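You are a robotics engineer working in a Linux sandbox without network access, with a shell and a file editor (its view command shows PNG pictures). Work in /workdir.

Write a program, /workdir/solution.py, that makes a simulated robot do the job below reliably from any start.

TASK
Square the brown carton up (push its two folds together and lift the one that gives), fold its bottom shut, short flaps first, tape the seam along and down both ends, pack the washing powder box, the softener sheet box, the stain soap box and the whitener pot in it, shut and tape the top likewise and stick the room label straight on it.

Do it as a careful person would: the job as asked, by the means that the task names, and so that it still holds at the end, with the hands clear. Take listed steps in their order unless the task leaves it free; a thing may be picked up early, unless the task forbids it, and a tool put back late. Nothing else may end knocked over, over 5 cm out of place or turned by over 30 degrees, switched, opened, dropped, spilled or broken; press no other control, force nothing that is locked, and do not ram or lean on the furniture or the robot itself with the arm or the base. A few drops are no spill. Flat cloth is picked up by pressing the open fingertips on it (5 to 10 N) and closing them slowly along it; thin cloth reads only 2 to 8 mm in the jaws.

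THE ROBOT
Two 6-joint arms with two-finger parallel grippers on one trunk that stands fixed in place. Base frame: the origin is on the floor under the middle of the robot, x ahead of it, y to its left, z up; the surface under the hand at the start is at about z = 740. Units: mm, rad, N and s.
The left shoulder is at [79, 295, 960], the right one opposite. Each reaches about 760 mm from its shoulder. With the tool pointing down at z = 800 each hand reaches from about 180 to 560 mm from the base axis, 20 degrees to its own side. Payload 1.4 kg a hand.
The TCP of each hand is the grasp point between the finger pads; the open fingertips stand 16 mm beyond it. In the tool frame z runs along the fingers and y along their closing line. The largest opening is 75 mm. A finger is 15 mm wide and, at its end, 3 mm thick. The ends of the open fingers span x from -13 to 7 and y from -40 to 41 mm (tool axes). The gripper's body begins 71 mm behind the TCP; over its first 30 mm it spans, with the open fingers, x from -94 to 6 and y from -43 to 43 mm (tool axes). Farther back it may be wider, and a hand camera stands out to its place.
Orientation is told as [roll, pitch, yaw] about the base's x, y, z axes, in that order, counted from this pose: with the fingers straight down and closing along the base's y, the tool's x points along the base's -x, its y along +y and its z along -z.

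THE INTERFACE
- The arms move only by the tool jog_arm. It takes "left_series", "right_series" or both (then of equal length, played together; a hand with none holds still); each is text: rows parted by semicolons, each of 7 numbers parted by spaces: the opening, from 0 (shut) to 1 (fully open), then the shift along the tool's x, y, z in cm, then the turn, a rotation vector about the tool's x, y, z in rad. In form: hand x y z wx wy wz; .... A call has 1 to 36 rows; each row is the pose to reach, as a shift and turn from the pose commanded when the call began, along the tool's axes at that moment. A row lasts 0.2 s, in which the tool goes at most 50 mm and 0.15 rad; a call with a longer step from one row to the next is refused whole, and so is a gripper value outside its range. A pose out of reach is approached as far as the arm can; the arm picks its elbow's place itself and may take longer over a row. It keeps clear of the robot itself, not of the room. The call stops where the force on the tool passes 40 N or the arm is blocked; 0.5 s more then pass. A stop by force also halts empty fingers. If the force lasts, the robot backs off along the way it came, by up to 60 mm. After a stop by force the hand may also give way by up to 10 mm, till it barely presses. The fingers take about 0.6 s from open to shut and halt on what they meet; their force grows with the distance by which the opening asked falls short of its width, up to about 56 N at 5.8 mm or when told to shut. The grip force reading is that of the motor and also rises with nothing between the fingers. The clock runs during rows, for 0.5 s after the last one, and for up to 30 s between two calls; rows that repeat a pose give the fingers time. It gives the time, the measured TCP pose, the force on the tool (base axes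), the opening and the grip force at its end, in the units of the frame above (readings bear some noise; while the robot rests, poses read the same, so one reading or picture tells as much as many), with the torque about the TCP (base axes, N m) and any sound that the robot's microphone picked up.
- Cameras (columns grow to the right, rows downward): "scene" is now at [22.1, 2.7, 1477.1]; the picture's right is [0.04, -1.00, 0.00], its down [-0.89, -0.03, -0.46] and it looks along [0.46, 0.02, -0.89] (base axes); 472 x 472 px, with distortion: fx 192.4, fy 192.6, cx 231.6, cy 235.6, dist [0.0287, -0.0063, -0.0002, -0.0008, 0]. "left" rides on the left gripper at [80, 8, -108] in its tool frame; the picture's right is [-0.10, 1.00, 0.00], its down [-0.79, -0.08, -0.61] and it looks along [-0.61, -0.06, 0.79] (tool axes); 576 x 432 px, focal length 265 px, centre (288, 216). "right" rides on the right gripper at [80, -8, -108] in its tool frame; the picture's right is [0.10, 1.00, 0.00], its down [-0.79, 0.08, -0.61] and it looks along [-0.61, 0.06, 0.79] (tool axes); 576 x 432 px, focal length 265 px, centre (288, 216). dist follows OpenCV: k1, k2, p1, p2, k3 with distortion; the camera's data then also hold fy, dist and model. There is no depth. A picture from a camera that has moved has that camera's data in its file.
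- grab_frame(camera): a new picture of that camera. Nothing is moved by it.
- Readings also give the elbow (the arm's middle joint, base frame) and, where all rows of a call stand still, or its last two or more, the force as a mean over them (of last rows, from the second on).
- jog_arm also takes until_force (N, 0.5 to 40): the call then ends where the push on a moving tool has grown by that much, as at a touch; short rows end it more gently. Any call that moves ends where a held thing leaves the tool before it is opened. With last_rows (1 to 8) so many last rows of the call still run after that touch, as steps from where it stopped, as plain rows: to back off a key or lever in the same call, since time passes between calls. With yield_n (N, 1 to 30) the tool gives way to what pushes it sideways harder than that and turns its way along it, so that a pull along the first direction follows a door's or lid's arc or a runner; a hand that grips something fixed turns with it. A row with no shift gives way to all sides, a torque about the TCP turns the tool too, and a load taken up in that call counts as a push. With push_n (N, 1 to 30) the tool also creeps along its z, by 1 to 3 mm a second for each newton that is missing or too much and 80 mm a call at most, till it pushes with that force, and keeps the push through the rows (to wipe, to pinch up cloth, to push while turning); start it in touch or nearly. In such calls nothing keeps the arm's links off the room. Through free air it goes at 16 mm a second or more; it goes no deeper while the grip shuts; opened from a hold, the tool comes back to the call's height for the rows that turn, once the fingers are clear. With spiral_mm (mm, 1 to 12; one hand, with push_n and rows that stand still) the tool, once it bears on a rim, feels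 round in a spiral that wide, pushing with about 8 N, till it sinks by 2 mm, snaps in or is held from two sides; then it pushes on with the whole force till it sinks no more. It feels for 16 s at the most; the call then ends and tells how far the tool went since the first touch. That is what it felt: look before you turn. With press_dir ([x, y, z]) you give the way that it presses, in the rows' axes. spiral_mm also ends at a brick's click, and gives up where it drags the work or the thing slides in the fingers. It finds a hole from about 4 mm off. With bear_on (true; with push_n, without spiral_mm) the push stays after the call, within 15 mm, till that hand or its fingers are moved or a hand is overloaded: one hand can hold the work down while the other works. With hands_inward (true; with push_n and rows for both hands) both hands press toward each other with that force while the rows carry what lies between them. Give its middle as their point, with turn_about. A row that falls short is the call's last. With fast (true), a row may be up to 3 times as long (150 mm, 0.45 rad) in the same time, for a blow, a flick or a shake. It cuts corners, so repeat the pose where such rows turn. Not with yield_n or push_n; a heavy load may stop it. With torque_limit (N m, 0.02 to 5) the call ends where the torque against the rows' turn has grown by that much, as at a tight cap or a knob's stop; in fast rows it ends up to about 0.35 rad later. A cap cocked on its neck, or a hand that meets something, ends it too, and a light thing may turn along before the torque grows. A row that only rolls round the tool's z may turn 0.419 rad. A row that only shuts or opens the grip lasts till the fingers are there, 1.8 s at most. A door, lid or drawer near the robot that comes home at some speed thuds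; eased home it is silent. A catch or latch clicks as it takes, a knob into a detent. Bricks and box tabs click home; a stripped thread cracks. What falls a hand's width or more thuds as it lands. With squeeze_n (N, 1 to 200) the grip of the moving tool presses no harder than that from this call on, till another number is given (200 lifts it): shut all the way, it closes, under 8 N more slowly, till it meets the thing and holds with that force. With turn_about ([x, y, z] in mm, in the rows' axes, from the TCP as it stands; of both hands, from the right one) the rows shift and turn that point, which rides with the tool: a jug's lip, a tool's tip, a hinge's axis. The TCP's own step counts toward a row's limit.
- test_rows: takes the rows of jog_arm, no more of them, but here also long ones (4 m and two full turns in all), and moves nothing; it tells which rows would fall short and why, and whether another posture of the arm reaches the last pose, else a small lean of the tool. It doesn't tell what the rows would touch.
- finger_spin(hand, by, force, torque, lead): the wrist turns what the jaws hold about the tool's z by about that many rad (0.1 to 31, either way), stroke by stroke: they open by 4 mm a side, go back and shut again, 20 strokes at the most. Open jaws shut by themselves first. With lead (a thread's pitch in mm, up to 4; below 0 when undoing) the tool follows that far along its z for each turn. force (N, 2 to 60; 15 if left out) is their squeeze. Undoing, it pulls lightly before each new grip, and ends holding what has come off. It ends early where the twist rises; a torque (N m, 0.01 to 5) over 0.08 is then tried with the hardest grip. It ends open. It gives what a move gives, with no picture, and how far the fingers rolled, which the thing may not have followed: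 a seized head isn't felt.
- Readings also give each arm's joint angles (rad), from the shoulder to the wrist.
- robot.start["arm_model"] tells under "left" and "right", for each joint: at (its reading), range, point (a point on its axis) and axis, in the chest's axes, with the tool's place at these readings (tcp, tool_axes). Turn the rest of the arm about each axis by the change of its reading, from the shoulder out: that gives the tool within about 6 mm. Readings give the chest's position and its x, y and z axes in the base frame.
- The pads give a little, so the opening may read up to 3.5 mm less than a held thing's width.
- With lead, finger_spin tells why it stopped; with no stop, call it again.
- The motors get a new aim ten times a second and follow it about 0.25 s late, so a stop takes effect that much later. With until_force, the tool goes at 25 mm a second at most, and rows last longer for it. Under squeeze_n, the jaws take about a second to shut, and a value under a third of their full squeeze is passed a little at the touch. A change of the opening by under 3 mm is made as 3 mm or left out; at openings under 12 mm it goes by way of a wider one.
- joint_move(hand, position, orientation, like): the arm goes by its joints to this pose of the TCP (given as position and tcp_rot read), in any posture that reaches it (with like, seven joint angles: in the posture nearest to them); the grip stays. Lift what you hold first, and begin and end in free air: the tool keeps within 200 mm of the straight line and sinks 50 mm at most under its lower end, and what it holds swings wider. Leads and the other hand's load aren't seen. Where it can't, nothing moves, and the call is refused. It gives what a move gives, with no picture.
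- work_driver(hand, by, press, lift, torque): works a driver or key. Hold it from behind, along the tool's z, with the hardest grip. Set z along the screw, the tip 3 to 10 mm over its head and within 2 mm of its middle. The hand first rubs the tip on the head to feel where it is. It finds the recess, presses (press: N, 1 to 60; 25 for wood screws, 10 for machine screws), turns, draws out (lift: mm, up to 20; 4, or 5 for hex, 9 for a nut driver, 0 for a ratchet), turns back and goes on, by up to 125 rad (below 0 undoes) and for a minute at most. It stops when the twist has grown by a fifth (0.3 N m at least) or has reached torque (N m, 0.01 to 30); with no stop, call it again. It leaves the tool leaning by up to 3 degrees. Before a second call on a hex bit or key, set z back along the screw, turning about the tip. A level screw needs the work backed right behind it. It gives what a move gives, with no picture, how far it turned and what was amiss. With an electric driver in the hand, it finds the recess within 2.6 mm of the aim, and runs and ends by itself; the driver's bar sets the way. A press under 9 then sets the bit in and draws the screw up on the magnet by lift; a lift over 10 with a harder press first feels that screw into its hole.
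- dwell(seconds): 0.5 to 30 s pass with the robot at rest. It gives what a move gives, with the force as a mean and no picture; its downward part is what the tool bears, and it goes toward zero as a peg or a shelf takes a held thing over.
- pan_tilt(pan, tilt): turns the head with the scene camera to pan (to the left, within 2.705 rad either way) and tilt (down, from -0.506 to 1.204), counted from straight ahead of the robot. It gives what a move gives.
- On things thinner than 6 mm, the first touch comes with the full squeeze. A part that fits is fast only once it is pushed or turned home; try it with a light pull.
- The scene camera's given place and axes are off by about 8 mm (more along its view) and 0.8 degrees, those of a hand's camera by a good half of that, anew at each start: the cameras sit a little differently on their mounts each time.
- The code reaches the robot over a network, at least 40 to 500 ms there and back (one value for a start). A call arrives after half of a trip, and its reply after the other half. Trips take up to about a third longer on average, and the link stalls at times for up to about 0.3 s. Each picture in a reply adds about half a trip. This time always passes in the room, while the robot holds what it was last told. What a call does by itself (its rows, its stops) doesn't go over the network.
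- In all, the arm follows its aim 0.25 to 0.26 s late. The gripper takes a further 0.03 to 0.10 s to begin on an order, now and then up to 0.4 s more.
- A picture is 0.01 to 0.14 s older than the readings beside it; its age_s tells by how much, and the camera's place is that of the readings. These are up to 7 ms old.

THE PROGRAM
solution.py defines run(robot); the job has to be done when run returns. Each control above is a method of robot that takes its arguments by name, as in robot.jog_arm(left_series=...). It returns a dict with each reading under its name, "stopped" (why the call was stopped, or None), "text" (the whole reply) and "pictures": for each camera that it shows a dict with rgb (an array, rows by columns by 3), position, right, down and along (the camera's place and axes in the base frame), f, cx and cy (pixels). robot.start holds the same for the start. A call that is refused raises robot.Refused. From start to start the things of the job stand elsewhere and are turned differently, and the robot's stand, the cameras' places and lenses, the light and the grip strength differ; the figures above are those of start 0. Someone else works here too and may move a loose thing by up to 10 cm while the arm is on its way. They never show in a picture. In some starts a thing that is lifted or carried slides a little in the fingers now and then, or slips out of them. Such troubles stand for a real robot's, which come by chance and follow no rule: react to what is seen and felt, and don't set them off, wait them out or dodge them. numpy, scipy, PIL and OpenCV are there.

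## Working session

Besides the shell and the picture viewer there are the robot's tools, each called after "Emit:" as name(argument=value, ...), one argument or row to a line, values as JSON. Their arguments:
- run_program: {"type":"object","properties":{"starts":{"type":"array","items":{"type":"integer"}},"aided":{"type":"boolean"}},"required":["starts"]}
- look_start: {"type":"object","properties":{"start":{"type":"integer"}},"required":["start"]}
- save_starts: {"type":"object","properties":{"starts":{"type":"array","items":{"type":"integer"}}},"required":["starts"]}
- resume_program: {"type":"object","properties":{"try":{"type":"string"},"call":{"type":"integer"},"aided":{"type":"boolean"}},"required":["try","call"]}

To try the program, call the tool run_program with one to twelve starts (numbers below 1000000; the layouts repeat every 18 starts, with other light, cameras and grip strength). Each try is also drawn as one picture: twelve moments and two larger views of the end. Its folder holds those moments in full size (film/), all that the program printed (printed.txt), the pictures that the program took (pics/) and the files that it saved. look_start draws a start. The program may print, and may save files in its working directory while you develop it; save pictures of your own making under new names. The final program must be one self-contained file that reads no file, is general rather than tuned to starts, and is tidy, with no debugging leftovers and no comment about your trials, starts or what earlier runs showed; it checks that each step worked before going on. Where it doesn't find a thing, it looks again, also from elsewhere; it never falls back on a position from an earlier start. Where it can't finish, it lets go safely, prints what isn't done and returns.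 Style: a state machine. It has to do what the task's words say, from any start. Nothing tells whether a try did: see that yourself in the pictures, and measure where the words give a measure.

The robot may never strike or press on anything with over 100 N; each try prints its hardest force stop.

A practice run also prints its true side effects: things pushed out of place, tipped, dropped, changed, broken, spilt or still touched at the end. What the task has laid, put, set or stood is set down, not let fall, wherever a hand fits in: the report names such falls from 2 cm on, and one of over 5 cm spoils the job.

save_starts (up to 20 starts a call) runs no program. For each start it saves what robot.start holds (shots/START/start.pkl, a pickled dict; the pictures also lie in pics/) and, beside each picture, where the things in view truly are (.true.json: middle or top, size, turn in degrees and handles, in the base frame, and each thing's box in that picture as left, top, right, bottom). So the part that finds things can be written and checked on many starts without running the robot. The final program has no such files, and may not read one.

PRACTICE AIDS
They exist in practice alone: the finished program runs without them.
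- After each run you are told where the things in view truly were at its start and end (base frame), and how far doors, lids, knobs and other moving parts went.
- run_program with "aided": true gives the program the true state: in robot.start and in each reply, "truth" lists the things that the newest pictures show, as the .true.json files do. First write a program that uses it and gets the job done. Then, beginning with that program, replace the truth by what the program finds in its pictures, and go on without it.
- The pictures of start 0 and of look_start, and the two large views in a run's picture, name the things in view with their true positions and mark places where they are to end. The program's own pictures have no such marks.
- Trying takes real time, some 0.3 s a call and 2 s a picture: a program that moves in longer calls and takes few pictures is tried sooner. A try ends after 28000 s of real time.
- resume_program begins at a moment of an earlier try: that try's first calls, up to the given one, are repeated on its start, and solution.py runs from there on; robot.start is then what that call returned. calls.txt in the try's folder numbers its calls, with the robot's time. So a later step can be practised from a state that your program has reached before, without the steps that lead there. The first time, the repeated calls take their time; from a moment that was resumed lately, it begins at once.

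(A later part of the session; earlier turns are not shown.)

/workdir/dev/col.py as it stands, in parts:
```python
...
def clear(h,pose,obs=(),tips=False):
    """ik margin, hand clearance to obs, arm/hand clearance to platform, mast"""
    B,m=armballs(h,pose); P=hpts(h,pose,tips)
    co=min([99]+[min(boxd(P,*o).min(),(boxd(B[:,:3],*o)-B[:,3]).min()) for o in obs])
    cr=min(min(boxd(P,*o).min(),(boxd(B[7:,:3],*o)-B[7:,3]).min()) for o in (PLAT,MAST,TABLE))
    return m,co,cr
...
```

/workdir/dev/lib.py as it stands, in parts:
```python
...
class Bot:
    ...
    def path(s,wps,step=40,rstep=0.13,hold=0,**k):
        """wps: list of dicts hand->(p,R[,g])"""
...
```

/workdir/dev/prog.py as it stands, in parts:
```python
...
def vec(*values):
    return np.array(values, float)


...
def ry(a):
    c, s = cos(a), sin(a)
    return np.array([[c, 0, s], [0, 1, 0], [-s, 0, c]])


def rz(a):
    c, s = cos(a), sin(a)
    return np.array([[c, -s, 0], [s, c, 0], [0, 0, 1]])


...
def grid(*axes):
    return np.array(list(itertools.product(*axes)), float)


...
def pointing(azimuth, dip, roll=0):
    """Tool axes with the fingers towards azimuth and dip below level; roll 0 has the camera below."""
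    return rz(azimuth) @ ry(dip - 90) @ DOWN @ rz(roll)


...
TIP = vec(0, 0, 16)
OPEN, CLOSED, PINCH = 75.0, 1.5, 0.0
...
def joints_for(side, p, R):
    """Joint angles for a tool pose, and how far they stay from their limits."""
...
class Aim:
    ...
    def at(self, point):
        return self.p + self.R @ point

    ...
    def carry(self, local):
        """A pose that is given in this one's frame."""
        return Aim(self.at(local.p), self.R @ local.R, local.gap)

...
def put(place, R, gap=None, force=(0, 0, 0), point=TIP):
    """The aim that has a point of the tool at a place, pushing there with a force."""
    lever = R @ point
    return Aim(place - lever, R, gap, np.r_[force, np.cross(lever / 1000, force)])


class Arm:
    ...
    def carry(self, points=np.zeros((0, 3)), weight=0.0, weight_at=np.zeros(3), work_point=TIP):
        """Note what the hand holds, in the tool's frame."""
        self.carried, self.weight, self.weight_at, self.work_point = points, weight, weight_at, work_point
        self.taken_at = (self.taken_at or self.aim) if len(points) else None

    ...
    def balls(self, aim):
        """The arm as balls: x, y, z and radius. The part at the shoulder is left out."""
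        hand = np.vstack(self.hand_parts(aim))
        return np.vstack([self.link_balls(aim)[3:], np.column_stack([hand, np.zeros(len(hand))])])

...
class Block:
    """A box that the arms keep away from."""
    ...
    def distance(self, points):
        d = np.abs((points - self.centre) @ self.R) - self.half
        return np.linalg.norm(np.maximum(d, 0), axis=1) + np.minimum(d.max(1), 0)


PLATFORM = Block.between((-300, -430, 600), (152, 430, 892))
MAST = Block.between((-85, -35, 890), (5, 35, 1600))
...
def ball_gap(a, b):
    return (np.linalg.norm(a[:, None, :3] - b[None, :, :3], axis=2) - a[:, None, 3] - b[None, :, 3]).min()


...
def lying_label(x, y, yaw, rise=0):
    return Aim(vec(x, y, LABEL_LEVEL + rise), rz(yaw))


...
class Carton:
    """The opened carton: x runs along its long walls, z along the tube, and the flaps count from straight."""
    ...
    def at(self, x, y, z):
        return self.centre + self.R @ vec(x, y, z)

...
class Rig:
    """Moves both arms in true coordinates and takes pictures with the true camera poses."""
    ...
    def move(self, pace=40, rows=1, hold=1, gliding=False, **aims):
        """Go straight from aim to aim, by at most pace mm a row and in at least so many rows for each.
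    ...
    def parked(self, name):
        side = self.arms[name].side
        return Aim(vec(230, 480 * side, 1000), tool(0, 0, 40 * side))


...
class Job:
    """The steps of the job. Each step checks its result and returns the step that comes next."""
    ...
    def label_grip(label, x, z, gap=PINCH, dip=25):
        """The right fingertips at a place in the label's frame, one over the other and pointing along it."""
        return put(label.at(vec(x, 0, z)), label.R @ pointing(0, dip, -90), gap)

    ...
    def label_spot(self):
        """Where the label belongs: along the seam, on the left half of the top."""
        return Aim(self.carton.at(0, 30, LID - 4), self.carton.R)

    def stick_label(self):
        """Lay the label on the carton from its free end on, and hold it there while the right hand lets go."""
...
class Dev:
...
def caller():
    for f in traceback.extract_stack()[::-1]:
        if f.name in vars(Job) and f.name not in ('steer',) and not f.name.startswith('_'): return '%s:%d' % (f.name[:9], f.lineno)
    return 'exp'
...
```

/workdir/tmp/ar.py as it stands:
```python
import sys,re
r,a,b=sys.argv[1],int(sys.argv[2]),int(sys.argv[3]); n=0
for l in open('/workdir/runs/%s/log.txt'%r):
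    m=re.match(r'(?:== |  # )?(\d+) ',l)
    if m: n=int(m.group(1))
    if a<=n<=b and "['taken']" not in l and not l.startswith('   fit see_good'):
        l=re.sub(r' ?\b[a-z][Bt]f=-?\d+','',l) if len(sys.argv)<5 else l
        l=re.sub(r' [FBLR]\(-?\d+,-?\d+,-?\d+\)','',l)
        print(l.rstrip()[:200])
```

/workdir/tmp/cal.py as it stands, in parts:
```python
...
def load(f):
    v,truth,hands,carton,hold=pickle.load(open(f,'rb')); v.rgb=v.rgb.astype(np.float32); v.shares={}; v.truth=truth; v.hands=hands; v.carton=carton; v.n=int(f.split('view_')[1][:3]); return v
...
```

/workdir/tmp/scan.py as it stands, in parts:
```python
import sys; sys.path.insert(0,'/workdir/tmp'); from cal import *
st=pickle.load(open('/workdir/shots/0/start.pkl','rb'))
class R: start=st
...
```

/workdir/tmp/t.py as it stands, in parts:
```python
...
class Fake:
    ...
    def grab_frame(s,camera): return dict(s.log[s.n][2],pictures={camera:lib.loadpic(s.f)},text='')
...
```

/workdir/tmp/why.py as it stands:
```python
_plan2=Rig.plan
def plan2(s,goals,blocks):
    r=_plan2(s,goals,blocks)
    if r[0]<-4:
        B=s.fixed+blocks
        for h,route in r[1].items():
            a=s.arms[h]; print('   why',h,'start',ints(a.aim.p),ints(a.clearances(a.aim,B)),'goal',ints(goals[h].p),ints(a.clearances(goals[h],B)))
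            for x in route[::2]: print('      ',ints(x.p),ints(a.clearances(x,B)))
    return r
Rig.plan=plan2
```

```bash
cd /workdir; python tmp/ar.py 141_start60 563 592 x | sed 's/bBf=90 //;s/fBf=90 //;s/lBf=89 //;s/ t90//'| cut -c1-170; for r in runs/133_* runs/140_*; do [ -f $r/log.txt ] && grep -A9 "== .* take_label" $r/log.txt | grep -E "fit take|take_labe:" | tail -0; done; for r in runs/133_* runs/140_*; do awk -v r=${r:5} '/^== /{st=$3} st=="take_label" && /fit take_labe/ {f=$3" "$4" "$5" "$6" "$7} st=="take_label" && / w0 / && !d {print r, f; print "    " prev; print "    " $0; d=1} {prev=$0}' $r/log.txt | sed 's/take_labe:[0-9]* //; s/mid([^)]*)//; s/y-*[0-9]* t90//' | cut -c1-130; done
```

```text
563 pinch_fla:1403 l[370,72,834] e[-2,1,-2] r1 w3 F8 mid(404,-30,790) y-20 ltf=86 lw=89 rtf=88
564 work_agai:1509 l[369,73,834] e[-1,1,0] r1 w3 F10 r[338,-87,899] e[-5,0,-6] r1 w2 F6 mid(404,-30,791) y-20 ltf=86 lw=89 rtf=88
565 work_agai:1509 l[370,72,834] e[-1,0,0] r1 w3 F6 r[345,-77,904] e[-3,-2,-4] r1 w2 F8 mid(404,-30,791) y-20 btf=7 ltf=86 lw=89 rtf=88
566 work_agai:1509 l[369,72,834] e[-1,0,0] r1 w3 F9 r[353,-64,909] e[0,-1,0] r1 w2 F10 mid(404,-30,791) y-20 btf=17 ltf=86 lw=89 rtf=88
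567 work_agai:1509 l[369,72,834] e[-1,0,0] r1 w3 F5 r[354,-53,903] e[0,-1,0] r1 w2 F10 mid(404,-29,791) y-20 btf=26 ltf=86 lw=89 rtf=88
568 work_agai:1509 l[369,72,834] e[-1,0,0] r1 w3 F4 r[359,-41,895] e[0,-1,0] r1 w2 F10 mid(404,-29,791) y-20 btf=39 ltf=86 lw=89 rtf=88
569 work_agai:1509 l[367,72,834] e[-3,0,0] r1 w3 F2 r[363,-31,886] e[2,1,3] r1 w2 F8 mid(404,-27,790) y-19 btf=50 ltf=86 lw=89 rtf=88
570 work_agai:1509 l[368,74,834] e[-2,2,0] r2 w3 F1 r[365,-25,877] e[5,2,8] r2 w2 F7 mid(404,-27,790) y-19 btf=60 ltf=87 lw=89 rtf=88
571 work_agai:1509 l[368,74,834] e[-2,2,0] r2 w3 F2 r[365,-24,873] e[7,4,9] r2 w2 F8 mid(404,-27,790) y-19 btf=62 ltf=87 lw=89 rtf=88
572 work_agai:1509 l[368,74,834] e[-2,2,0] r2 w3 F5 r[361,-23,852] e[4,2,4] r1 w2 F7 mid(404,-27,790) y-19 btf=80 ltf=89 lw=89 rtf=89
573 work_agai:1509 l[369,75,834] e[-2,3,0] r2 w3 F7 r[361,-23,843] e[3,2,4] r1 w2 F9 mid(404,-27,790) y-19 btf=90 ltf=90 lw=89 rtf=90
574 work_agai:1509 l[369,74,834] e[0,0,0] r1 w3 F12 r[357,-27,841] e[1,5,1] r1 w2 F12 mid(404,-27,790) y-19 btf=90 ltf=90 lw=89 rtf=90
575 work_agai:1509 l[368,73,834] e[-1,-2,1] r1 w3 F11 r[356,-35,838] e[-1,3,-2] r1 w2 F15 mid(404,-27,790) y-19 btf=90 ltf=90 lw=89 rtf=90
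576 fold_righ:2201 l[371,84,835] e[0,3,-2] r1 w26 F3 mid(403,-28,790) y-19 btf=90 ltf=90 lw=89 rtf=90
577 fold_righ:2202 l[374,79,938] e[3,-1,-4] r1 w26 F3 mid(403,-28,790) y-19 btf=90 ltf=90 lw=89 rtf=90
== 577 fold_left_top_flap clock 1129
578 fold_left:2220 l[403,98,901] e[-3,1,-5] r1 w2 F7 mid(403,-28,790) y-19 btf=90 ltf=90 lw=89 rtf=90
579 work_agai:1509 r[355,-33,837] e[-1,1,-1] r1 w2 F17 l[394,76,901] e[-4,1,-4] r1 w2 F8 mid(403,-28,790) y-19 btf=90 ltf=90 lw=89 rtf=90
580 work_agai:1509 r[357,-30,840] e[2,5,1] r1 w2 F15 l[392,65,904] e[-3,0,-4] r1 w2 F8 mid(403,-28,790) y-19 btf=90 ftf=4 ltf=90 lw=89 rtf=90
581 work_agai:1509 r[357,-29,840] e[1,6,2] r1 w2 F14 l[392,56,907] e[-2,-1,-1] r1 w2 F4 mid(403,-28,790) y-19 btf=90 ftf=10 ltf=90 lw=89 rtf=90
582 work_agai:1509 r[355,-30,839] e[-1,5,1] r1 w2 F9 l[389,47,902] e[0,0,-2] r1 w2 F6 mid(403,-28,790) y-19 btf=90 ftf=17 ltf=90 lw=89 rtf=90
583 work_agai:1509 r[354,-30,839] e[-2,5,1] r1 w2 F10 l[385,38,894] e[2,3,-1] r0 w2 F9 mid(403,-28,790) y-19 btf=90 ftf=28 ltf=90 lw=89 rtf=90
584 work_agai:1509 r[354,-30,840] e[-2,4,1] r1 w2 F10 l[382,29,887] e[5,4,2] r1 w2 F10 mid(403,-28,790) y-19 btf=90 ftf=40 ltf=90 lw=89 rtf=90
585 work_agai:1509 r[352,-34,838] e[-3,1,0] r1 w2 F13 l[378,18,874] e[7,1,5] r2 w2 F10 mid(403,-28,790) y-19 btf=90 ftf=57 ltf=90 lw=89 rtf=90
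586 work_agai:1509 r[351,-35,837] e[-5,0,-1] r1 w2 F13 l[370,12,855] e[3,0,2] r1 w2 F8 mid(403,-28,790) y-19 btf=90 ftf=79 ltf=90 lw=89 rtf=90
587 work_agai:1509 r[354,-33,837] e[-2,1,-2] r0 w2 F17 l[370,11,844] e[3,-3,2] r1 w2 F10 mid(403,-28,790) y-19 btf=90 ftf=90 ltf=90 lw=89 rtf=90
588 work_agai:1509 r[354,-34,837] e[-1,0,-2] r0 w2 F17 l[371,13,844] e[0,-3,3] r1 w2 F8 mid(403,-28,790) y-19 btf=90 ftf=90 ltf=90 lw=89 rtf=90
589 leave_lon:1597 dwell  mid(403,-28,790) y-19 btf=90 ftf=90 ltf=90 lw=89 rtf=90
590 leave_lon:1598 l[403,86,927] e[4,3,-3] r1 w2 F4 r[339,-94,933] e[3,-1,3] r1 w2 F6 mid(404,-28,790) y-19 btf=53 ftf=51 ltf=87 lw=89 rtf=88
   fit see_carto:1377 [ 3.6 -3.4  1.4  0. ] 62 / 79 mid(404,-28,790) y-19 btf=53 ftf=51 ltf=87 lw=89 rtf=88
   seen [404.3 -20.  792. ] yaw -18.3 corner 90.0 [90,90,52,52] wash[406,10,763]y160t0 soft[385,-56,760]y162t0 stai[375,-51,786]y-110t0 whit[406,8,799]y160t0
133_start36 [ 557.5 -363.5 -17.7 4.6]
    649 r[519,-351,821] e[2,2,4] r1 w50 F6   room l[550,-365,815] y-108 t0 [814,816]
    650 r[521,-351,825] e[4,2,8] r2 w0 F7   room l[552,-366,823] y-108 t0 [815,831]
133_start37 [ 663.4 -458.3 -6. -2.1]
    620 r[624,-454,813] e[2,-1,8] r1 w50 F8 F(422,67,790) L(290,34,790)  room l[680,-435,815] y-94 t0 [814,816]
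    621 r[628,-456,820] e[7,-3,15] r3 w0 F6 F(422,67,790) L(290,34,790)  room l[685,-436,823] y-95 t1 [815,831]
133_start38 [ 643.6 -432.7 -5.3 2.8]
    634 r[601,-428,818] e[1,1,4] r1 w50 F7 F(403,74,790) L(273,45,790)  room l[631,-426,815] y-95 t0 [814,816]
    635 r[604,-429,824] e[5,1,10] r2 w0 F8 F(403,74,790) L(273,45,790)  room l[633,-427,823] y-96 t0 [815,831]
133_start39 [ 617. -364.2 2.8 0.6]
    819 r[576,-366,817] e[1,-1,6] r1 w50 F6 F(417,76,790) L(288,41,790)  room l[620,-360,815] y-88 t0 [814,816]
    820 r[579,-366,821] e[3,-1,10] r2 w0 F8 F(417,76,790) L(288,41,790)  room l[623,-360,823] y-88 t0 [815,831]
133_start41 [ 682.3 -418.4 18.9 2.1]
    658 r[644,-432,816] e[1,-3,5] r1 w50 F4 F(434,63,790) L(304,29,790)  room l[691,-411,815] y-71 t0 [814,816]
    659 r[644,-432,825] e[2,-3,14] r3 w0 F7 F(434,63,790) L(304,29,790)  room l[693,-411,823] y-71 t0 [815,830]
133_start43 [ 647.2 -494. 12.4 -0.1]
    645 r[607,-503,816] e[2,-1,8] r1 w50 F8 F(404,34,790) L(276,-10,790)  room l[641,-505,815] y-79 t0 [814,816]
    646 r[611,-504,822] e[5,-2,14] r2 w0 F9 F(404,34,790) L(276,-10,790)  room l[643,-506,823] y-79 t0 [815,831]
133_start45 [ 520.6 -364.7 0.9 1.6]
    658 r[479,-366,817] e[0,-2,1] r0 w50 F4   room l[519,-370,815] y-90 t0 [814,816]
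    659 r[481,-366,823] e[2,-2,7] r2 w0 F9   room l[520,-370,823] y-90 t0 [815,831]
133_start47 [ 616.8 -413.3 -1.3 1.7]
    630 r[574,-412,816] e[1,-3,5] r1 w50 F4 F(426,61,790) L(300,16,790)  room l[632,-403,815] y-91 t0 [814,816]
    631 r[575,-411,823] e[2,-1,12] r2 w0 F4 F(426,61,790) L(300,16,790)  room l[634,-403,823] y-91 t0 [815,831]
133_start48 [ 569. -405.5 8.5 2.9]
    646 r[529,-413,819] e[2,-3,4] r1 w50 F6   room l[576,-403,815] y-82 t0 [814,816]
    647 r[532,-413,824] e[4,-4,9] r2 w0 F6   room l[580,-403,824] y-81 t0 [815,832]
133_start49 [ 615.9 -453. 10.5 1.1]
    637 r[576,-460,817] e[1,-1,5] r0 w50 F7 F(421,65,790) L(296,19,790)  room l[628,-446,815] y-79 t0 [814,816]
    638 r[581,-463,824] e[6,-4,12] r2 w0 F7 F(421,65,790) L(296,19,790)  room l[635,-448,823] y-79 t0 [815,830]
133_start51 [ 625.1 -385.5 -3.6 4.8]
    626 r[584,-383,822] e[2,0,7] r1 w50 F6 F(423,72,790) L(293,43,790)  room l[624,-381,815] y-94 t0 [814,816]
    627 r[587,-383,826] e[4,0,10] r2 w0 F9 F(423,72,790) L(293,43,790)  room l[627,-381,823] y-93 t0 [815,830]
133_start52 [ 714.1 -457.1 -24. 3.1]
    621 r[677,-441,818] e[2,1,9] r1 w50 F3 F(410,44,790) L(282,9,790)  room l[721,-442,815] y-113 t0 [814,816]
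    622 r[678,-442,824] e[3,0,15] r3 w0 F5 F(410,44,790) L(282,9,790)  room l[723,-443,822] y-114 t0 [815,830]
140_start54 [ 560.7 -363.6 -17.6 2.3]
    648 r[521,-351,815] e[1,3,2] r0 w50 F6   room l[550,-365,815] y-108 t0 [814,816]
    649 r[525,-351,824] e[5,2,11] r2 w0 F8   room l[554,-366,823] y-108 t0 [815,831]
140_start68 [ 601. -379. 0.1 4.7]
    637 r[561,-380,820] e[2,-2,4] r1 w50 F7 F(432,74,790) L(302,42,790)  room l[619,-370,815] y-90 t0 [814,816]
    638 r[563,-380,824] e[4,-2,8] r2 w0 F7 F(432,74,790) L(302,42,790)  room l[621,-370,823] y-90 t0 [815,830]
```

```bash
cd /workdir; cat runs/134_start68/printed.txt; grep -n -i "stop" runs/134_start68/calls.txt | cut -c1-400 | tail -5; ls runs/134_start68/pics | tail -12; tail -32 runs/134_start68/calls.txt | cut -c1-220; cat runs/134_start54/printed.txt
```

```text
take_label: the arm was stopped: stopped in row 2 (right hand): the force on the tool passed its limit at 40 N (the readings are from after the stop); the commanded pose is now the measured one
take_label: the label is not to be seen
take_label: the label is not to be seen
take_label: the label is not to be seen
take_label: the label is not to be seen
take_label: the label is not to be seen
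take_label: the label is not to be seen
Not done: sticking the label on straight.
719_right.json
719_right.png
721_right.json
721_right.png
727_scene.json
727_scene.png
728_scene.json
728_scene.png
730_right.json
730_right.png
732_right.json
732_right.png
666 1145.1 s jog_arm
667 1145.2 s grab_frame
668 1147.1 s jog_arm
669 1148.6 s jog_arm
670 1150.4 s jog_arm
671 1154.0 s jog_arm
672 1158.2 s jog_arm
673 1158.2 s grab_frame
674 1158.4 s grab_frame
675 1162.9 s jog_arm
676 1163.0 s grab_frame
677 1165.5 s jog_arm
678 1165.6 s grab_frame
679 1167.5 s jog_arm
680 1169.3 s jog_arm
681 1171.1 s jog_arm
682 1174.7 s jog_arm
683 1178.8 s jog_arm
684 1178.9 s grab_frame
685 1179.0 s grab_frame
686 1183.6 s jog_arm
687 1183.7 s grab_frame
688 1186.2 s jog_arm
689 1186.3 s grab_frame
690 1188.2 s jog_arm
691 1189.7 s jog_arm
692 1191.5 s jog_arm
693 1195.3 s jog_arm
694 1196.8 s jog_arm
695 1198.6 s jog_arm
696 1200.3 s jog_arm
697 1205.6 s jog_arm
pick_good: the stain soap box is not where it was
pick_good: the stain soap box is not where it was
pick_good: the stain soap box is not where it was
pick_good: the stain soap box is not where it was
pick_good: the stain soap box is not where it was
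pick_good: the stain soap box is not where it was
pick_good: the stain soap box is not where it was
Not done: packing the four goods; shutting its top; taping its top; sticking the label on straight.
```

```bash
cd /workdir; sed -n '585,625p' runs/134_start68/calls.txt | tr '\n' ';'; ls runs/134_start68/pics | grep png | tail -42 | tr '\n' ' '; cat dev/exp.py | head -30
```

```text
585 986.8 s jog_arm;586 987.7 s jog_arm;587 988.7 s jog_arm;588 990.0 s jog_arm;589 991.6 s jog_arm;590 993.1 s jog_arm;591 997.5 s jog_arm;592 1005.8 s jog_arm;593 1013.4 s jog_arm;594 1014.7 s jog_arm;595 1016.3 s jog_arm;596 1017.4 s jog_arm;597 1019.0 s jog_arm;598 1025.3 s jog_arm;599 1025.4 s grab_frame;600 1030.9 s jog_arm;601 1031.0 s grab_frame;602 1032.2 s jog_arm;603 1033.2 s jog_arm;604 1034.1 s jog_arm;605 1035.1 s jog_arm;606 1037.0 s jog_arm;607 1039.2 s jog_arm;608 1040.1 s jog_arm;609 1041.1 s jog_arm;610 1042.0 s jog_arm;611 1043.2 s jog_arm;612 1044.8 s jog_arm;613 1047.9 s jog_arm;614 1048.0 s grab_frame;615 1048.1 s grab_frame;616 1056.5 s jog_arm;617 1056.6 s grab_frame;618 1058.0 s jog_arm;619 1058.9 s jog_arm;620 1059.9 s jog_arm;621 1060.8 s jog_arm;622 1061.8 s jog_arm;623 1063.4 s jog_arm;624 1065.4 s jog_arm;625 1067.1 s jog_arm;464_left.png 465_scene.png 467_scene.png 474_left.png 475_scene.png 521_scene.png 555_scene.png 557_scene.png 558_scene.png 560_right.png 565_right.png 569_right.png 608_scene.png 642_scene.png 644_right.png 657_scene.png 658_scene.png 660_right.png 672_scene.png 673_scene.png 675_right.png 677_right.png 683_scene.png 684_scene.png 686_right.png 688_right.png 694_scene.png 695_scene.png 697_right.png 699_right.png 705_scene.png 706_scene.png 708_right.png 710_right.png 716_scene.png 717_scene.png 719_right.png 721_right.png 727_scene.png 728_scene.png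 730_right.png 732_right.png 
def label_text():
    return ' '.join('%s%s y%d t%d' % (t['name'][:6], ints(vec(*t['centre'])), t['yaw'], t.get('tilt', 0)) for t in Dev.truth if 'label' in t['name'])
carton_text = label_text
_cal = Job.calibrate
def calibrate(self):
    _cal(self); return self.take_label
Job.calibrate = calibrate
def stick_label(self):
    rig = self.rig; C = Aim(vec(400, -20, 845), rz(-20))
    for z, dip in ((110, 50), (70, 30)):
        rig.travel(self.blocks(), right=self.label_grip(C, -41, z, dip), left=rig.looking(self.left, C.at(vec(0, 0, 70)), pointing(-85, 25), 330))
        for c in ('scene', 'left', 'right'): rig.snap(c)
        log(label_text()); log([t for t in Dev.truth if t['name'] == 'room label'])
Job.stick_label = stick_label
```

```bash
cd /workdir; cat > solution.py <<'E'
import numpy as np
def run(robot):
    s=robot.start
    print({k:v for k,v in s.items() if k.startswith('right_') and 'joint' not in k}, s.get('stopped'))
    print([ (t['name'],t['centre'],t.get('foot_top_z'),t.get('size')) for t in s.get('truth',[]) if 'label' in t['name'] or 'feed' in t['name']])
    r=robot.grab_frame(camera='right')
    print([ t for t in r.get('truth',[]) if 'label' in t['name'] or 'feed' in t['name']])
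    r=robot.grab_frame(camera='scene')
E
```

```text
(no output)
```

Emit:
resume_program(
  try="134_start68",
  call=622,
  aided=true,
)

```text
start 68: the program ran to its end; ended at 999 s after 2 calls; force stops 1, the hardest at 44 N; side effects: kit tray was pushed out of place; kit label is still touched; picture: runs/142_start68/film.png
truly, at the start (base frame, mm): brown carton middle [407.0, -31.0, 742.0], turned -95.0 degrees; washing powder box middle [547.0, 277.0, 760.0], turned 100.0 degrees; brown carton inside top [365.0, -28.0, 818.0], turned -95.0 degrees; softener sheet box middle [463.0, 263.0, 757.0], turned 100.0 degrees; stain soap box middle [381.0, 204.0, 757.0], turned 100.0 degrees; whitener pot middle [366.0, 289.0, 764.0], turned 100.0 degrees; room label middle [619.0, -370.0, 815.0], turned -90.0 degrees; red tape gun middle [416.0, -380.0, 769.0], turned 0.0 degrees; brown carton right bottom flap middle [308.0, -208.0, 744.0], turned to -0.0 degrees (shut 90.0, open 0.0); brown carton right wall middle [390.0, -216.0, 744.0], turned to 2.0 degrees (shut 90.0, open 0.0); brown carton back bottom flap middle [307.0, -173.0, 751.0], turned to 0.0 degrees (shut 90.0, open 0.0); brown carton back wall middle [393.0, -181.0, 751.0], turned to 178.0 degrees (shut 90.0, open 0.0); brown carton back top flap middle [479.0, -188.0, 751.0], turned to 0.0 degrees (shut 90.0, open 0.0); goods tray middle [460.0, 262.0, 746.0], turned 100.0 degrees; label feeder middle [645.0, -370.0, 777.0], turned -90.0 degrees
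truly, at the end (base frame, mm): brown carton middle [333.0, 412.0, 865.0], turned 101.0 degrees; washing powder box middle [593.0, 308.0, 760.0], turned 80.0 degrees; brown carton inside top [256.0, 398.0, 904.0], turned 101.0 degrees; softener sheet box middle [510.0, 323.0, 757.0], turned 80.0 degrees; stain soap box middle [413.0, 296.0, 757.0], turned 80.0 degrees; whitener pot middle [427.0, 380.0, 764.0], turned 80.0 degrees; room label middle [622.0, -370.0, 823.0], turned -90.0 degrees; label feeder middle [645.0, -370.0, 777.0], turned -90.0 degrees; brown carton left bottom flap middle [271.0, 318.0, 934.0], turned to 43.6 degrees (shut 90.0, open 0.0); brown carton left wall middle [277.0, 292.0, 863.0], turned to 87.4 degrees (shut 90.0, open 0.0); brown carton front bottom flap middle [331.0, 413.0, 951.0], turned to -2.6 degrees (shut 90.0, open 0.0); brown carton left top flap middle [280.0, 292.0, 780.0], turned to 0.8 degrees (shut 90.0, open 0.0); brown carton back bottom flap middle [177.0, 391.0, 945.0], turned to -0.4 degrees (shut 90.0, open 0.0); brown carton front top flap middle [335.0, 412.0, 778.0], turned to 1.5 degrees (shut 90.0, open 0.0); brown carton back wall middle [181.0, 391.0, 859.0], turned to 92.6 degrees (shut 90.0, open 0.0); brown carton right bottom flap middle [240.0, 474.0, 906.0], turned to 89.7 degrees (shut 90.0, open 0.0)
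truly, parts that move: brown carton right bottom flap turns from 90 (shut) to 0 (open) degrees: -0 at the start, -0 to 154 on the way, 89.7 at the end; brown carton right wall turns from 90 (shut) to 0 (open) degrees: 2 at the start, 2 to 135 on the way, 88.8 at the end; brown carton back bottom flap turns from 90 (shut) to 0 (open) degrees: 0 at the start, -9.5 to 5.8 on the way, -0.4 at the end; brown carton back wall turns from 90 (shut) to 0 (open) degrees: 178 at the start, 45 to 178 on the way, 92.6 at the end; brown carton back top flap turns from 90 (shut) to 0 (open) degrees: 0 at the start, -3.5 to 2.2 on the way, 0.2 at the end; brown carton left bottom flap turns from 90 (shut) to 0 (open) degrees: 0 at the start, -18.4 to 83.2 on the way, 43.6 at the end; brown carton front bottom flap turns from 90 (shut) to 0 (open) degrees: 0 at the start, -17.8 to 6.1 on the way, -2.6 at the end; brown carton left wall turns from 90 (shut) to 0 (open) degrees: 2 at the start, 2 to 135 on the way, 87.4 at the end
{'right_position': [569.1, -393.3, 836.0], 'right_tcp_rot': [-1.175, -0.007, 1.541], 'right_wrist_force': [-7.2, -0.8, 4.6], 'right_mean force': [-7.25, 0.06, 5.27], 'right_torque': [0.0, -0.13, 0.25], 'right_grip_width': 0.2, 'right_grasp_force': 54.0, 'right_elbow': [249.8, -324.0, 1161.0]} None
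[('room label', [622.0, -370.0, 823.0], [815.0, 832.0], [76.0, 114.0, 0.0]), ('label feeder', [645.0, -370.0, 777.0], [740.0, 815.0], [120.0, 118.0, 75.0])]
[{'name': 'room label', 'centre': [622.0, -370.0, 823.0], 'size': [76.0, 114.0, 0.0], 'yaw': -90.0, 'tilt': 0, 'foot_top_z': [815.0, 832.0]}, {'name': 'label feeder', 'centre': [645.0, -370.0, 777.0], 'size': [120.0, 118.0, 75.0], 'yaw': -90.0, 'tilt': 0, 'foot_top_z': [740.0, 815.0]}]
```

```bash
cd /workdir; cat dev/dry2.py; grep -h "stick_label\|take_label" runs/134_*/printed.txt | sort | uniq -c | cut -c1-250
```

```text
"""dry2.py start [first step]: geometric dry run; the arms do as told and things are where they are expected"""
import os,sys,pickle,json,glob; os.environ['DRY']='1'; sys.dont_write_bytecode=True; sys.path.insert(0,'/workdir/dev')
import prog; from prog import *
n=sys.argv[1] if len(sys.argv)>1 else '0'
class Fake:
    class Refused(Exception): pass
    def __init__(s): s.start=pickle.load(open(f'/workdir/shots/{n}/start.pkl','rb')); s.t=0
    def __getattr__(s,c):
        def f(**k):
            s.t+=k.get('seconds',.65)+.2*max(k.get(h+'_series','').count(';')+1 for h in ('left','right')); Dev.clock=s.t
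            return dict(text='clock',stopped=None,pictures=s.start['pictures'])
        return f
_p=Rig.play
def play(s,steps):
    _p(s,steps)
    for a in s.arms.values(): a.q=joints_for(a.side,a.aim.p,a.aim.R)[0]-a.offset+PLAY*a.way; a.width=a.aim.gap or 2.6
Rig.play=play
rb=Fake(); TR={t['name']:t for f in glob.glob(f'/workdir/shots/{n}/pics/*true.json') for t in json.load(open(f))['things']}
def see_flat(s,v):
    if Dev.step=='place_flat' or getattr(Dev,'placed',0): Dev.placed=1; return vec(400,-60,0)
    c=TR.get('brown carton',dict(centre=[470,-60,0],yaw=-90)); a=c['yaw']+90; return np.r_[(vec(*c['centre'])-75*rz(a)[:,1])[:2],a]
Job.see_flat=see_flat; Job.map_table=lambda s,v:setattr(s.rig,'fixed',[PLATFORM,MAST,Block(vec(550,-60,740)+ry(40)@vec(40,0,160),ry(40),vec(40,270,170))])
prog.fingertips=lambda v:np.zeros((2,2)); prog.best_overlap=lambda s,c:min(c,key=norm)
if os.path.exists('/workdir/dev/stubs.py'): exec(open('/workdir/dev/stubs.py').read())
if os.environ.get('CK'):
    f=glob.glob('/workdir/runs/'+os.environ['CK']+'*.pkl')[0]; _i=Job.__init__
    def init(s,robot):
        _i(s,robot); name,_,state,rg=pickle.load(open(f,'rb')); rg['robot']=robot; s.rig.__dict__.update(rg); s.__dict__.update(state); s.left,s.right=s.rig.left,s.rig.right
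        s.get_ready=getattr(s,name)
    Job.__init__=init
if os.environ.get("WHY"): exec(open("/workdir/tmp/why.py").read())
os.chdir("/tmp"); run(rb)
      1 stick_label: something is in the way of a hand
      1 take_label: the arm was stopped: stopped in row 2 (right hand): the force on the tool passed its limit at 40 N (the readings are from after the stop); the commanded pose is now the measured one
      7 take_label: the label is not to be seen
```

```bash
cd /workdir; cat > tmp/labdry.py <<'E'
import os,sys,pickle; os.environ['DRY']='1'; os.environ['FROM']='x'; sys.dont_write_bytecode=True; sys.path.insert(0,'/workdir/dev')
import prog; from prog import *
class Fake:
    class Refused(Exception): pass
    def __init__(s): s.start=pickle.load(open('/workdir/shots/0/start.pkl','rb'))
    def __getattr__(s,c): return lambda **k: dict(text='clock',stopped=None,pictures=s.start['pictures'])
REC=[]
def play(s,steps):
    cur={h:a.aim for h,a in s.arms.items()}
    aa=min(ball_gap(*(s.arms[h].balls({**cur,**t}[h]) for h in cur)) for t in steps)
    ik=min(joints_for(s.arms[h].side,t[h].p,t[h].R)[1] for t in steps for h in t)
    pl=min((b.distance(B[:,:3])-B[:,3]).min() for t in steps for h in t for B in [s.arms[h].balls(t[h])] for b in s.fixed[:2])
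    REC.append((caller(),aa,ik,pl))
    for h in steps[-1]:
        a=s.arms[h]; a.aim=steps[-1][h]; a.q=joints_for(a.side,a.aim.p,a.aim.R)[0]; a.way[:]=0; a.width=a.aim.gap or 1
Rig.play=play
prog.print=lambda *a:None
def trial(x,y,yaw,show=False):
    job=Dev.job=Job(Fake()); job.carton=Carton(vec(x,y,792),rz(yaw),upper=(90,)*4,lower=(90,)*4)
    job.rig.fixed=[PLATFORM,MAST,Block(vec(580,-60,740)+ry(40)@vec(40,0,160),ry(40),vec(40,270,170))]
    job.rig.move(left=replace(job.rig.parked('left'),gap=2),right=job.label_grip(lying_label(510,-400,0),-50,125))
    hanging = grid([0], (-38, 38), [0]), grid([80], (-38, 38), [-70]); job.right.carry(np.vstack(hanging) @ pointing(0, 25, -90) + TIP)
    REC.clear(); err=''
    try: job.stick_label()
    except Trouble as t: err=str(t)
    a=min(REC,key=lambda r:r[1]); k=min(REC,key=lambda r:r[2]); p=min(REC,key=lambda r:r[3])
    print((x,y,yaw),'arms %d %s ik %.2f %s plat %d %s'%(a[1],a[0][-4:],k[2],k[0][-4:],p[3],p[0][-4:]),err)
    if show: print([(r[0][-4:],int(r[1])) for r in REC])
for x,y,yaw in [(400,-10,-20),(375,0,-30),(380,-40,-30),(385,20,-22),(410,-50,-15),(400,20,-35),(420,-20,-10),(365,-20,-20)]: trial(x,y,yaw,(x,y)==(375,0))
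E
python tmp/labdry.py; grep -n "def stick_label" dev/prog.py; grep -h "== .* take_label" -A3 runs/13[23]_*/log.txt | grep seen | cut -c1-50
```

```text
(400, -10, -20) arms 41 2285 ik 0.14 1066 plat 38 2285 
(375, 0, -30) arms 6 2285 ik -0.43 2288 plat 27 2285 
[('2277', 167), ('2279', 167), ('2280', 167), ('2280', 165), ('2280', 159), ('2280', 153), ('2280', 151), ('2280', 151), ('2282', 49), ('2283', 44), ('2283', 42), ('2283', 41), ('2283', 40), ('2284', 38), ('2285', 6), ('2286', 9), ('1267', 15), ('2288', 33), ('1066', 47)]
(380, -40, -30) arms 14 2285 ik -0.09 2288 plat 29 2285 
(385, 20, -22) arms 15 2285 ik -0.11 2288 plat 30 2285 
(410, -50, -15) arms 45 2284 ik 0.14 1066 plat 36 2285 
(400, 20, -35) arms 185 2279 ik -0.56 2279 plat 56 2279 something is in the way of a hand
(420, -20, -10) arms 45 2284 ik 0.14 1066 plat 36 2285 
(365, -20, -20) arms 42 2285 ik 0.14 1066 plat 21 2285 
2270:    def stick_label(self):
   seen [396.5   2.3 792. ] yaw -20.1 corner 90.0 
   seen [398.1 -11.8 792. ] yaw -22.4 corner 90.0 
   seen [387.9   0.2 792. ] yaw -21.8 corner 90.0 
   seen [390.9   4.  792. ] yaw -20.3 corner 90.0 
   seen [403.4 -10.2 792. ] yaw -20.2 corner 90.0 
   seen [380.7 -31.5 792. ] yaw -14.8 corner 90.0 
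   seen [396.3  -5.5 792. ] yaw -23.6 corner 90.0 
   seen [398.4 -17.8 792. ] yaw -16.1 corner 90.0 
   seen [391.8 -31.7 792. ] yaw -18.1 corner 90.0 
   seen [398.5 -12.3 792. ] yaw -15.3 corner 90.0 
   seen [400.4   0.4 792. ] yaw -23.1 corner 90.0 
   seen [387.  -31.5 792. ] yaw -20.1 corner 90.0 
```

```bash
cd /workdir; cat > tmp/labik.py <<'E'
import os,sys,pickle; os.environ['DRY']='1'; sys.dont_write_bytecode=True; sys.path.insert(0,'/workdir/dev')
import prog; from prog import *
np.set_printoptions(precision=2)
class Fake: start=pickle.load(open('/workdir/shots/0/start.pkl','rb'))
job=Job(Fake())
for x,y,yaw in [(400,-10,-20),(375,0,-30),(400,20,-35)]:
    job.carton=Carton(vec(x,y,792),rz(yaw)); spot=job.label_spot(); print(x,y,yaw)
    for dip in (30,40):
        for lx,z in ((-15,105),(-43,6),(-68,14),(-68,60)):
            a=job.label_grip(spot,lx,z,dip=dip); q,m=joints_for(-1,a.p,a.R)
            g=[int(ball_gap(job.right.balls(a),job.left.balls(put(spot.at(vec(22,0,0)),spot.R@pointing(az,dp),CLOSED)))) for az,dp in ((-85,50),(-70,50),(-100,50),(-85,35),(-100,35),(-85,65))]
            print('  ',dip,lx,z,q,'%.2f'%m,g)
    print('  left ik',['%.2f'%joints_for(1,a.p,a.R)[1] for a in (put(spot.at(vec(22,0,0)),spot.R@pointing(az,dp),CLOSED) for az,dp in ((-85,50),(-70,50),(-100,50),(-85,35),(-100,35),(-85,65)))])
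E
python tmp/labik.py
```

```text
400 -10 -20
   30 -15 105 [ 1.12  0.77  1.21  0.99  2.61 -0.2 ] 0.50 [8, 4, 8, 11, 12, -13]
   30 -43 6 [ 1.18  0.92  1.34  0.81  2.62 -0.08] 0.49 [50, 40, 50, 50, 46, 51]
   30 -68 14 [1.23 0.93 1.28 0.95 2.62 0.02] 0.49 [50, 54, 28, 56, 28, 37]
   30 -68 60 [1.23 0.87 1.21 1.09 2.62 0.02] 0.45 [27, 36, 6, 36, 13, 10]
   40 -15 105 [ 1.08  0.77  1.1   1.11  2.43 -0.22] 0.43 [2, -4, 2, 8, 9, -25]
   40 -43 6 [ 1.14  0.87  1.31  0.86  2.44 -0.13] 0.67 [44, 31, 41, 46, 39, 38]
   40 -68 14 [ 1.19  0.88  1.27  0.96  2.44 -0.04] 0.58 [49, 46, 23, 57, 25, 33]
   40 -68 60 [ 1.19  0.82  1.19  1.1   2.44 -0.04] 0.43 [19, 15, 5, 33, 17, 0]
  left ik ['0.71', '0.94', '0.37', '0.59', '0.25', '0.58']
375 0 -30
   30 -15 105 [1.15 1.11 0.58 1.63 2.61 0.2 ] -0.09 [-30, -29, -43, -21, -33, -32]
   30 -43 6 [1.2  1.22 0.75 1.43 2.6  0.31] 0.10 [40, 40, 12, 32, -9, 41]
   30 -68 14 [1.25 1.31 0.56 1.62 2.58 0.4 ] -0.08 [18, 35, -9, 10, -32, 18]
   30 -68 60 [1.25 1.37 0.24 1.87 2.58 0.4 ] -0.33 [-12, 10, -39, -19, -44, -12]
   40 -15 105 [1.11 1.06 0.57 1.59 2.44 0.1 ] -0.06 [-41, -41, -42, -14, -21, -65]
   40 -43 6 [1.17 1.11 0.86 1.31 2.43 0.19] 0.22 [33, 31, 5, 32, -16, 34]
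   40 -68 14 [1.22 1.16 0.74 1.44 2.43 0.26] 0.09 [14, 36, -14, 8, -32, 14]
   40 -68 60 [1.22 1.16 0.55 1.63 2.43 0.26] -0.09 [-15, -5, -47, -19, -38, -16]
  left ik ['0.57', '0.88', '0.23', '0.44', '0.00', '0.53']
400 20 -35
   30 -15 105 [1.11 1.3  0.24 1.85 2.6  0.29] -0.65 [-33, -26, -47, -21, -37, -33]
   30 -43 6 [1.16 1.48 0.24 1.74 2.59 0.38] -0.52 [36, 40, -6, 15, -51, 45]
   30 -68 14 [1.2  1.47 0.24 1.82 2.57 0.46] -0.70 [15, 43, -19, 0, -42, 23]
   30 -68 60 [1.2  1.39 0.24 1.9  2.57 0.46] -0.80 [-13, 19, -54, -27, -26, -4]
   40 -15 105 [1.07 1.25 0.24 1.79 2.44 0.17] -0.61 [-33, -32, -34, -24, -26, -63]
   40 -43 6 [1.12 1.43 0.24 1.66 2.43 0.25] -0.36 [20, 30, -19, 5, -36, 29]
   40 -68 14 [1.17 1.42 0.24 1.73 2.42 0.32] -0.51 [5, 31, -37, -12, -39, 16]
   40 -68 60 [1.17 1.34 0.24 1.81 2.42 0.32] -0.66 [-18, -3, -52, -26, -31, -14]
  left ik ['0.34', '0.68', '-0.02', '0.19', '-0.48', '0.39']
```

```bash
cd /workdir; grep -n "take_label\|press_label\|stick_label" src/*.py; sed -n '/def after_taping/,$p' src/e_tape.py
```

```text
src/e_tape.py:155:        return self.take_label
src/h_label.py:20:    def take_label(self):
src/h_label.py:42:        return self.stick_label
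src/h_label.py:48:    def stick_label(self):
src/h_label.py:68:        return self.press_label
src/h_label.py:86:    def press_label(self):
src/y_recover.py:24:            return self.lay_gun_down if step not in (self.take_label, self.stick_label) else self.stick_label
src/y_recover.py:37:            self.press_label: (self.stick_label,)}
    def after_taping(self):
        if self.taping() in self.to_do:
            return self.take_gun
        return self.return_gun if self.packed else self.tip_over

    def return_gun(self):
        """Slide the gun back to its place, or as near to it as the feeder and the robot leave room."""
        def cost(by):
            place = self.gun_home + by
            lacks = vec(24 - self.off_feeder(place),
                        22 - self.right.room(lying_gun(*place).carry(DRAG_GRIP), self.rig.fixed))
            return norm(by) + 4 * np.maximum(lacks, 0).sum()

        self.drag_gun(self.find_gun(), self.gun_home + min(grid(range(-18, 19, 6), (-8, 0, 8), (-8, 0, 8)), key=cost))
        return self.take_label

    # ------------------------------------------------------------ taping

    def roller_at(self, place, push=np.zeros(3), tilt=None):
        """The gun with its roller's axis at a place given from the middle of the seam."""
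        carton, (x, _, z) = self.carton, place
        if tilt is None:
            tilt = np.interp(x, (-124, -100, 50, 110, 124), (36, 39, 70, 76, 82)) + max(0, -z) / 10 * (x > 0)
        R, push = carton.R @ ry(tilt) @ rx(90), carton.R @ push
        lever = R @ (ROLLER - HANDLE)
        self.give = np.cross(np.cross(lever, push), lever) / 1000 / GRIP_STIFFNESS
        return put(carton.at(*(place + LID * UP + self.roller_shift)) + self.give, R @ self.hold.R.T, PINCH, push,
                   self.hold.at(ROLLER))

    def roller_now(self):
        place = self.right.now().at(self.hold.at(ROLLER)) - self.give
        return (place - self.carton.centre) @ self.carton.R - LID * UP - self.roller_shift

    def steer(self, place, push=np.zeros(3), tilt=None, rows=2):
        """One step with the gun, while the left hand takes up its push along the seam."""
        beside, rips = dict(left=self.brace(-0.8 * push[0])) if self.brace else {}, self.rig.heard['rip']
        self.rig.track(rows, True, beside, right=self.roller_at(place, push, tilt))
        self.check_gun()
        now = self.roller_now()
        if self.rig.heard['rip'] > rips:
            self.laid = now
        return now

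    def hover(self, *places):
        """Take the roller through the air."""
        for place in places:
            now = self.steer(vec(*place))
        for _ in range(2):
            if norm(now - places[-1]) > 5:
                now = self.steer(vec(*places[-1]))

    def press_on(self, place, inward):
        self.steer(place, 2.5 * inward)
        self.laid = self.steer(place, TAPE_PRESS * inward, rows=3)
        return self.laid

    def ease(self, back):
        """Take the load off the roller where it is."""
        self.right.extra = np.zeros(3)
        return self.steer(self.roller_now() + 3 * back, rows=5)

    def roll(self, end, inward):
        """Roll tape on up to the end.

        The tape is heard as it goes down; where it is not, the roller is off the seam. Where it tears, a new piece
        is begun, which does not matter at the very start.
        """
        way, sidesteps = np.cross(EY, inward), [10, -20, 30, -40]
        left = (end - self.roller_now()) @ way
        for _ in range(40):
            left = max(0, left - (22 if left > 45 else 11))
            stuck = self.laid
            now = self.steer(end - left * way, TAPE_PRESS * inward + 1.2 * way)
            torn = self.rig.heard.pop('snap', 0) and min(now[2], stuck[2]) > -45
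            if (now - end) @ inward > 25:
                return now
            if torn or (now - self.laid) @ way > 29:
                if not sidesteps:
                    raise Trouble('the tape does not stick')
                left = (end - stuck) @ way
                self.ease(-way)
                self.roller_shift[1] += sidesteps.pop(0) * (not torn)
                self.hover(end - left * way - 7 * inward)
                self.press_on(end - left * way, inward)
            elif (now - end) @ way > -4:
                return now
        raise Trouble('the roller does not get on')

    def sight_past_gun(self):
        view, gun = self.rig.snap('scene'), self.right.now().carry(self.hold)
        view.hide([gun.p + GUN_POINTS @ gun.R.T], 3)
        carton, fit = self.see_carton([view], self.carton, (8, 2, 1, 0.01))
        if fit.good(0.4):
            self.carton = carton

    def astride(self, z, gap=38, down=0, ahead=0):
        """The left fingers on both long flaps at the near end. Low down, the camera has to clear the robot."""
        carton = self.carton
        x, turn, dip = (-68, 35, 58) if self.packed else (-78, 0, 52)
        return put(carton.at(x, 0, LID + z), pointing(carton.yaw - turn, dip), gap / cos(turn),
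                   carton.R @ vec(ahead, 0, -down))

    def behind(self, z, down=0, ahead=0):
        """The left fingers on the seam at the far end."""
        carton = self.carton
        return put(carton.at(70, 0, LID + z), pointing(carton.yaw - 75, 50), CLOSED, carton.R @ vec(ahead, 0, -down))

    def tape_far_end(self):
        """Hold the long flaps shut and roll tape up the far end."""
        rig, self.roller_shift, self.brace = self.rig, np.zeros(3), None
        rig.travel(self.blocks(), right=self.roller_at(vec(70, 0, 75)))
        self.see_hold()
        rig.travel(self.blocks(), left=self.astride(80, 60))
        rig.follow(1, left=[self.astride(*station) for station in ((45, 60), (30, 56, 4), (15, 44, 9), (0, 38, 15))],
                   pressing=True)
        self.carton = replace(self.carton, upper=(90, 90, 90, 90))
        rig.move(hold=0, right=[self.roller_at(vec(END + 24, 0, 30), tilt=74), self.roller_at(vec(END + 24, 0, -20))])
        depth = 48 if self.packed else 54
        self.hover((END + 18, 0, 4 - depth), (END + 10, 0, 4 - depth))
        rig.heard.clear()
        self.brace = lambda ahead: self.astride(0, 38, 15, ahead)
        self.press_on(vec(END, 0, -depth), -EX)
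        self.roller_shift[0] += np.clip(self.roll(vec(END, 0, -13), -EX)[0] - END, -15, 15)
        self.ease(-UP)
        self.brace = None
        return self.tape_seam

    def tape_seam(self):
        """Roll the tape along the seam, while the left hand changes over to behind the gun."""
        rig = self.rig
        self.hover((END + 5, 0, 2), (END, 0, 18), (100, 0, 19))
        self.roller_shift[2] += np.clip(self.press_on(vec(100, 0, 12), -UP)[2] - 12, -15, 15)
        self.roll(vec(78 if self.packed else 50, 0, 12), -UP)
        rig.move(rows=3, left=[self.astride(0), self.astride(35)])
        rig.move(left=self.astride(45).shifted(190 * EY))
        self.stand_back('left')
        self.roller_shift[2] += self.roll(vec(-66, 0, 12), -UP)[2] - 12
        self.sight_past_gun()
        rig.travel(self.blocks(), left=self.behind(50))
        rig.follow(1, left=[self.behind(15), self.behind(0, 15)], pressing=True)
        now = self.roll(vec(-98, 0, 12), -UP)
        self.roller_shift[2] += np.clip(now[2] - 12, -6, 6)
        return self.tape_near_end

    def tape_near_end(self):
        """Roll the tape down the near end, and tip the gun forward to cut it."""
        rig = self.rig
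        if self.ease(EX)[2] > 0:
            self.hover((-END + 8, 0, 18), (-END - 8, 0, 8), (-END - 9, 0, -28))
        else:
            self.hover((-END - 9, 0, -28))
        self.brace = lambda ahead: self.behind(0, 15, ahead)
        self.press_on(vec(-END, 0, -30), EX)
        self.roll(vec(-END, 0, -38), EX)
        low = -50 if self.packed else -54
        for z, tilt in ((-46, 36), (low, 36), *((low, tilt) for tilt in range(39, 75, 5))):
            self.steer(vec(-END, 0, z), TAPE_PRESS * EX, tilt)
            if rig.heard['snap']:
                break
        self.right.extra = np.zeros(3)
        self.steer(vec(-END - 3, 0, -50), tilt=tilt, rows=4)
        self.brace = None
        rig.move(hold=0, right=[self.roller_at(vec(-END - 18, 0, -40), tilt=60),
                                self.roller_at(vec(-END - 18, 0, 45), tilt=65)])
        rig.move(left=[self.behind(0), self.behind(60)])
        self.stand_back('left')
        if not rig.heard['snap']:
            raise Trouble('the tape was not cut')
        self.finish(self.taping())
        return self.lay_gun_down
```

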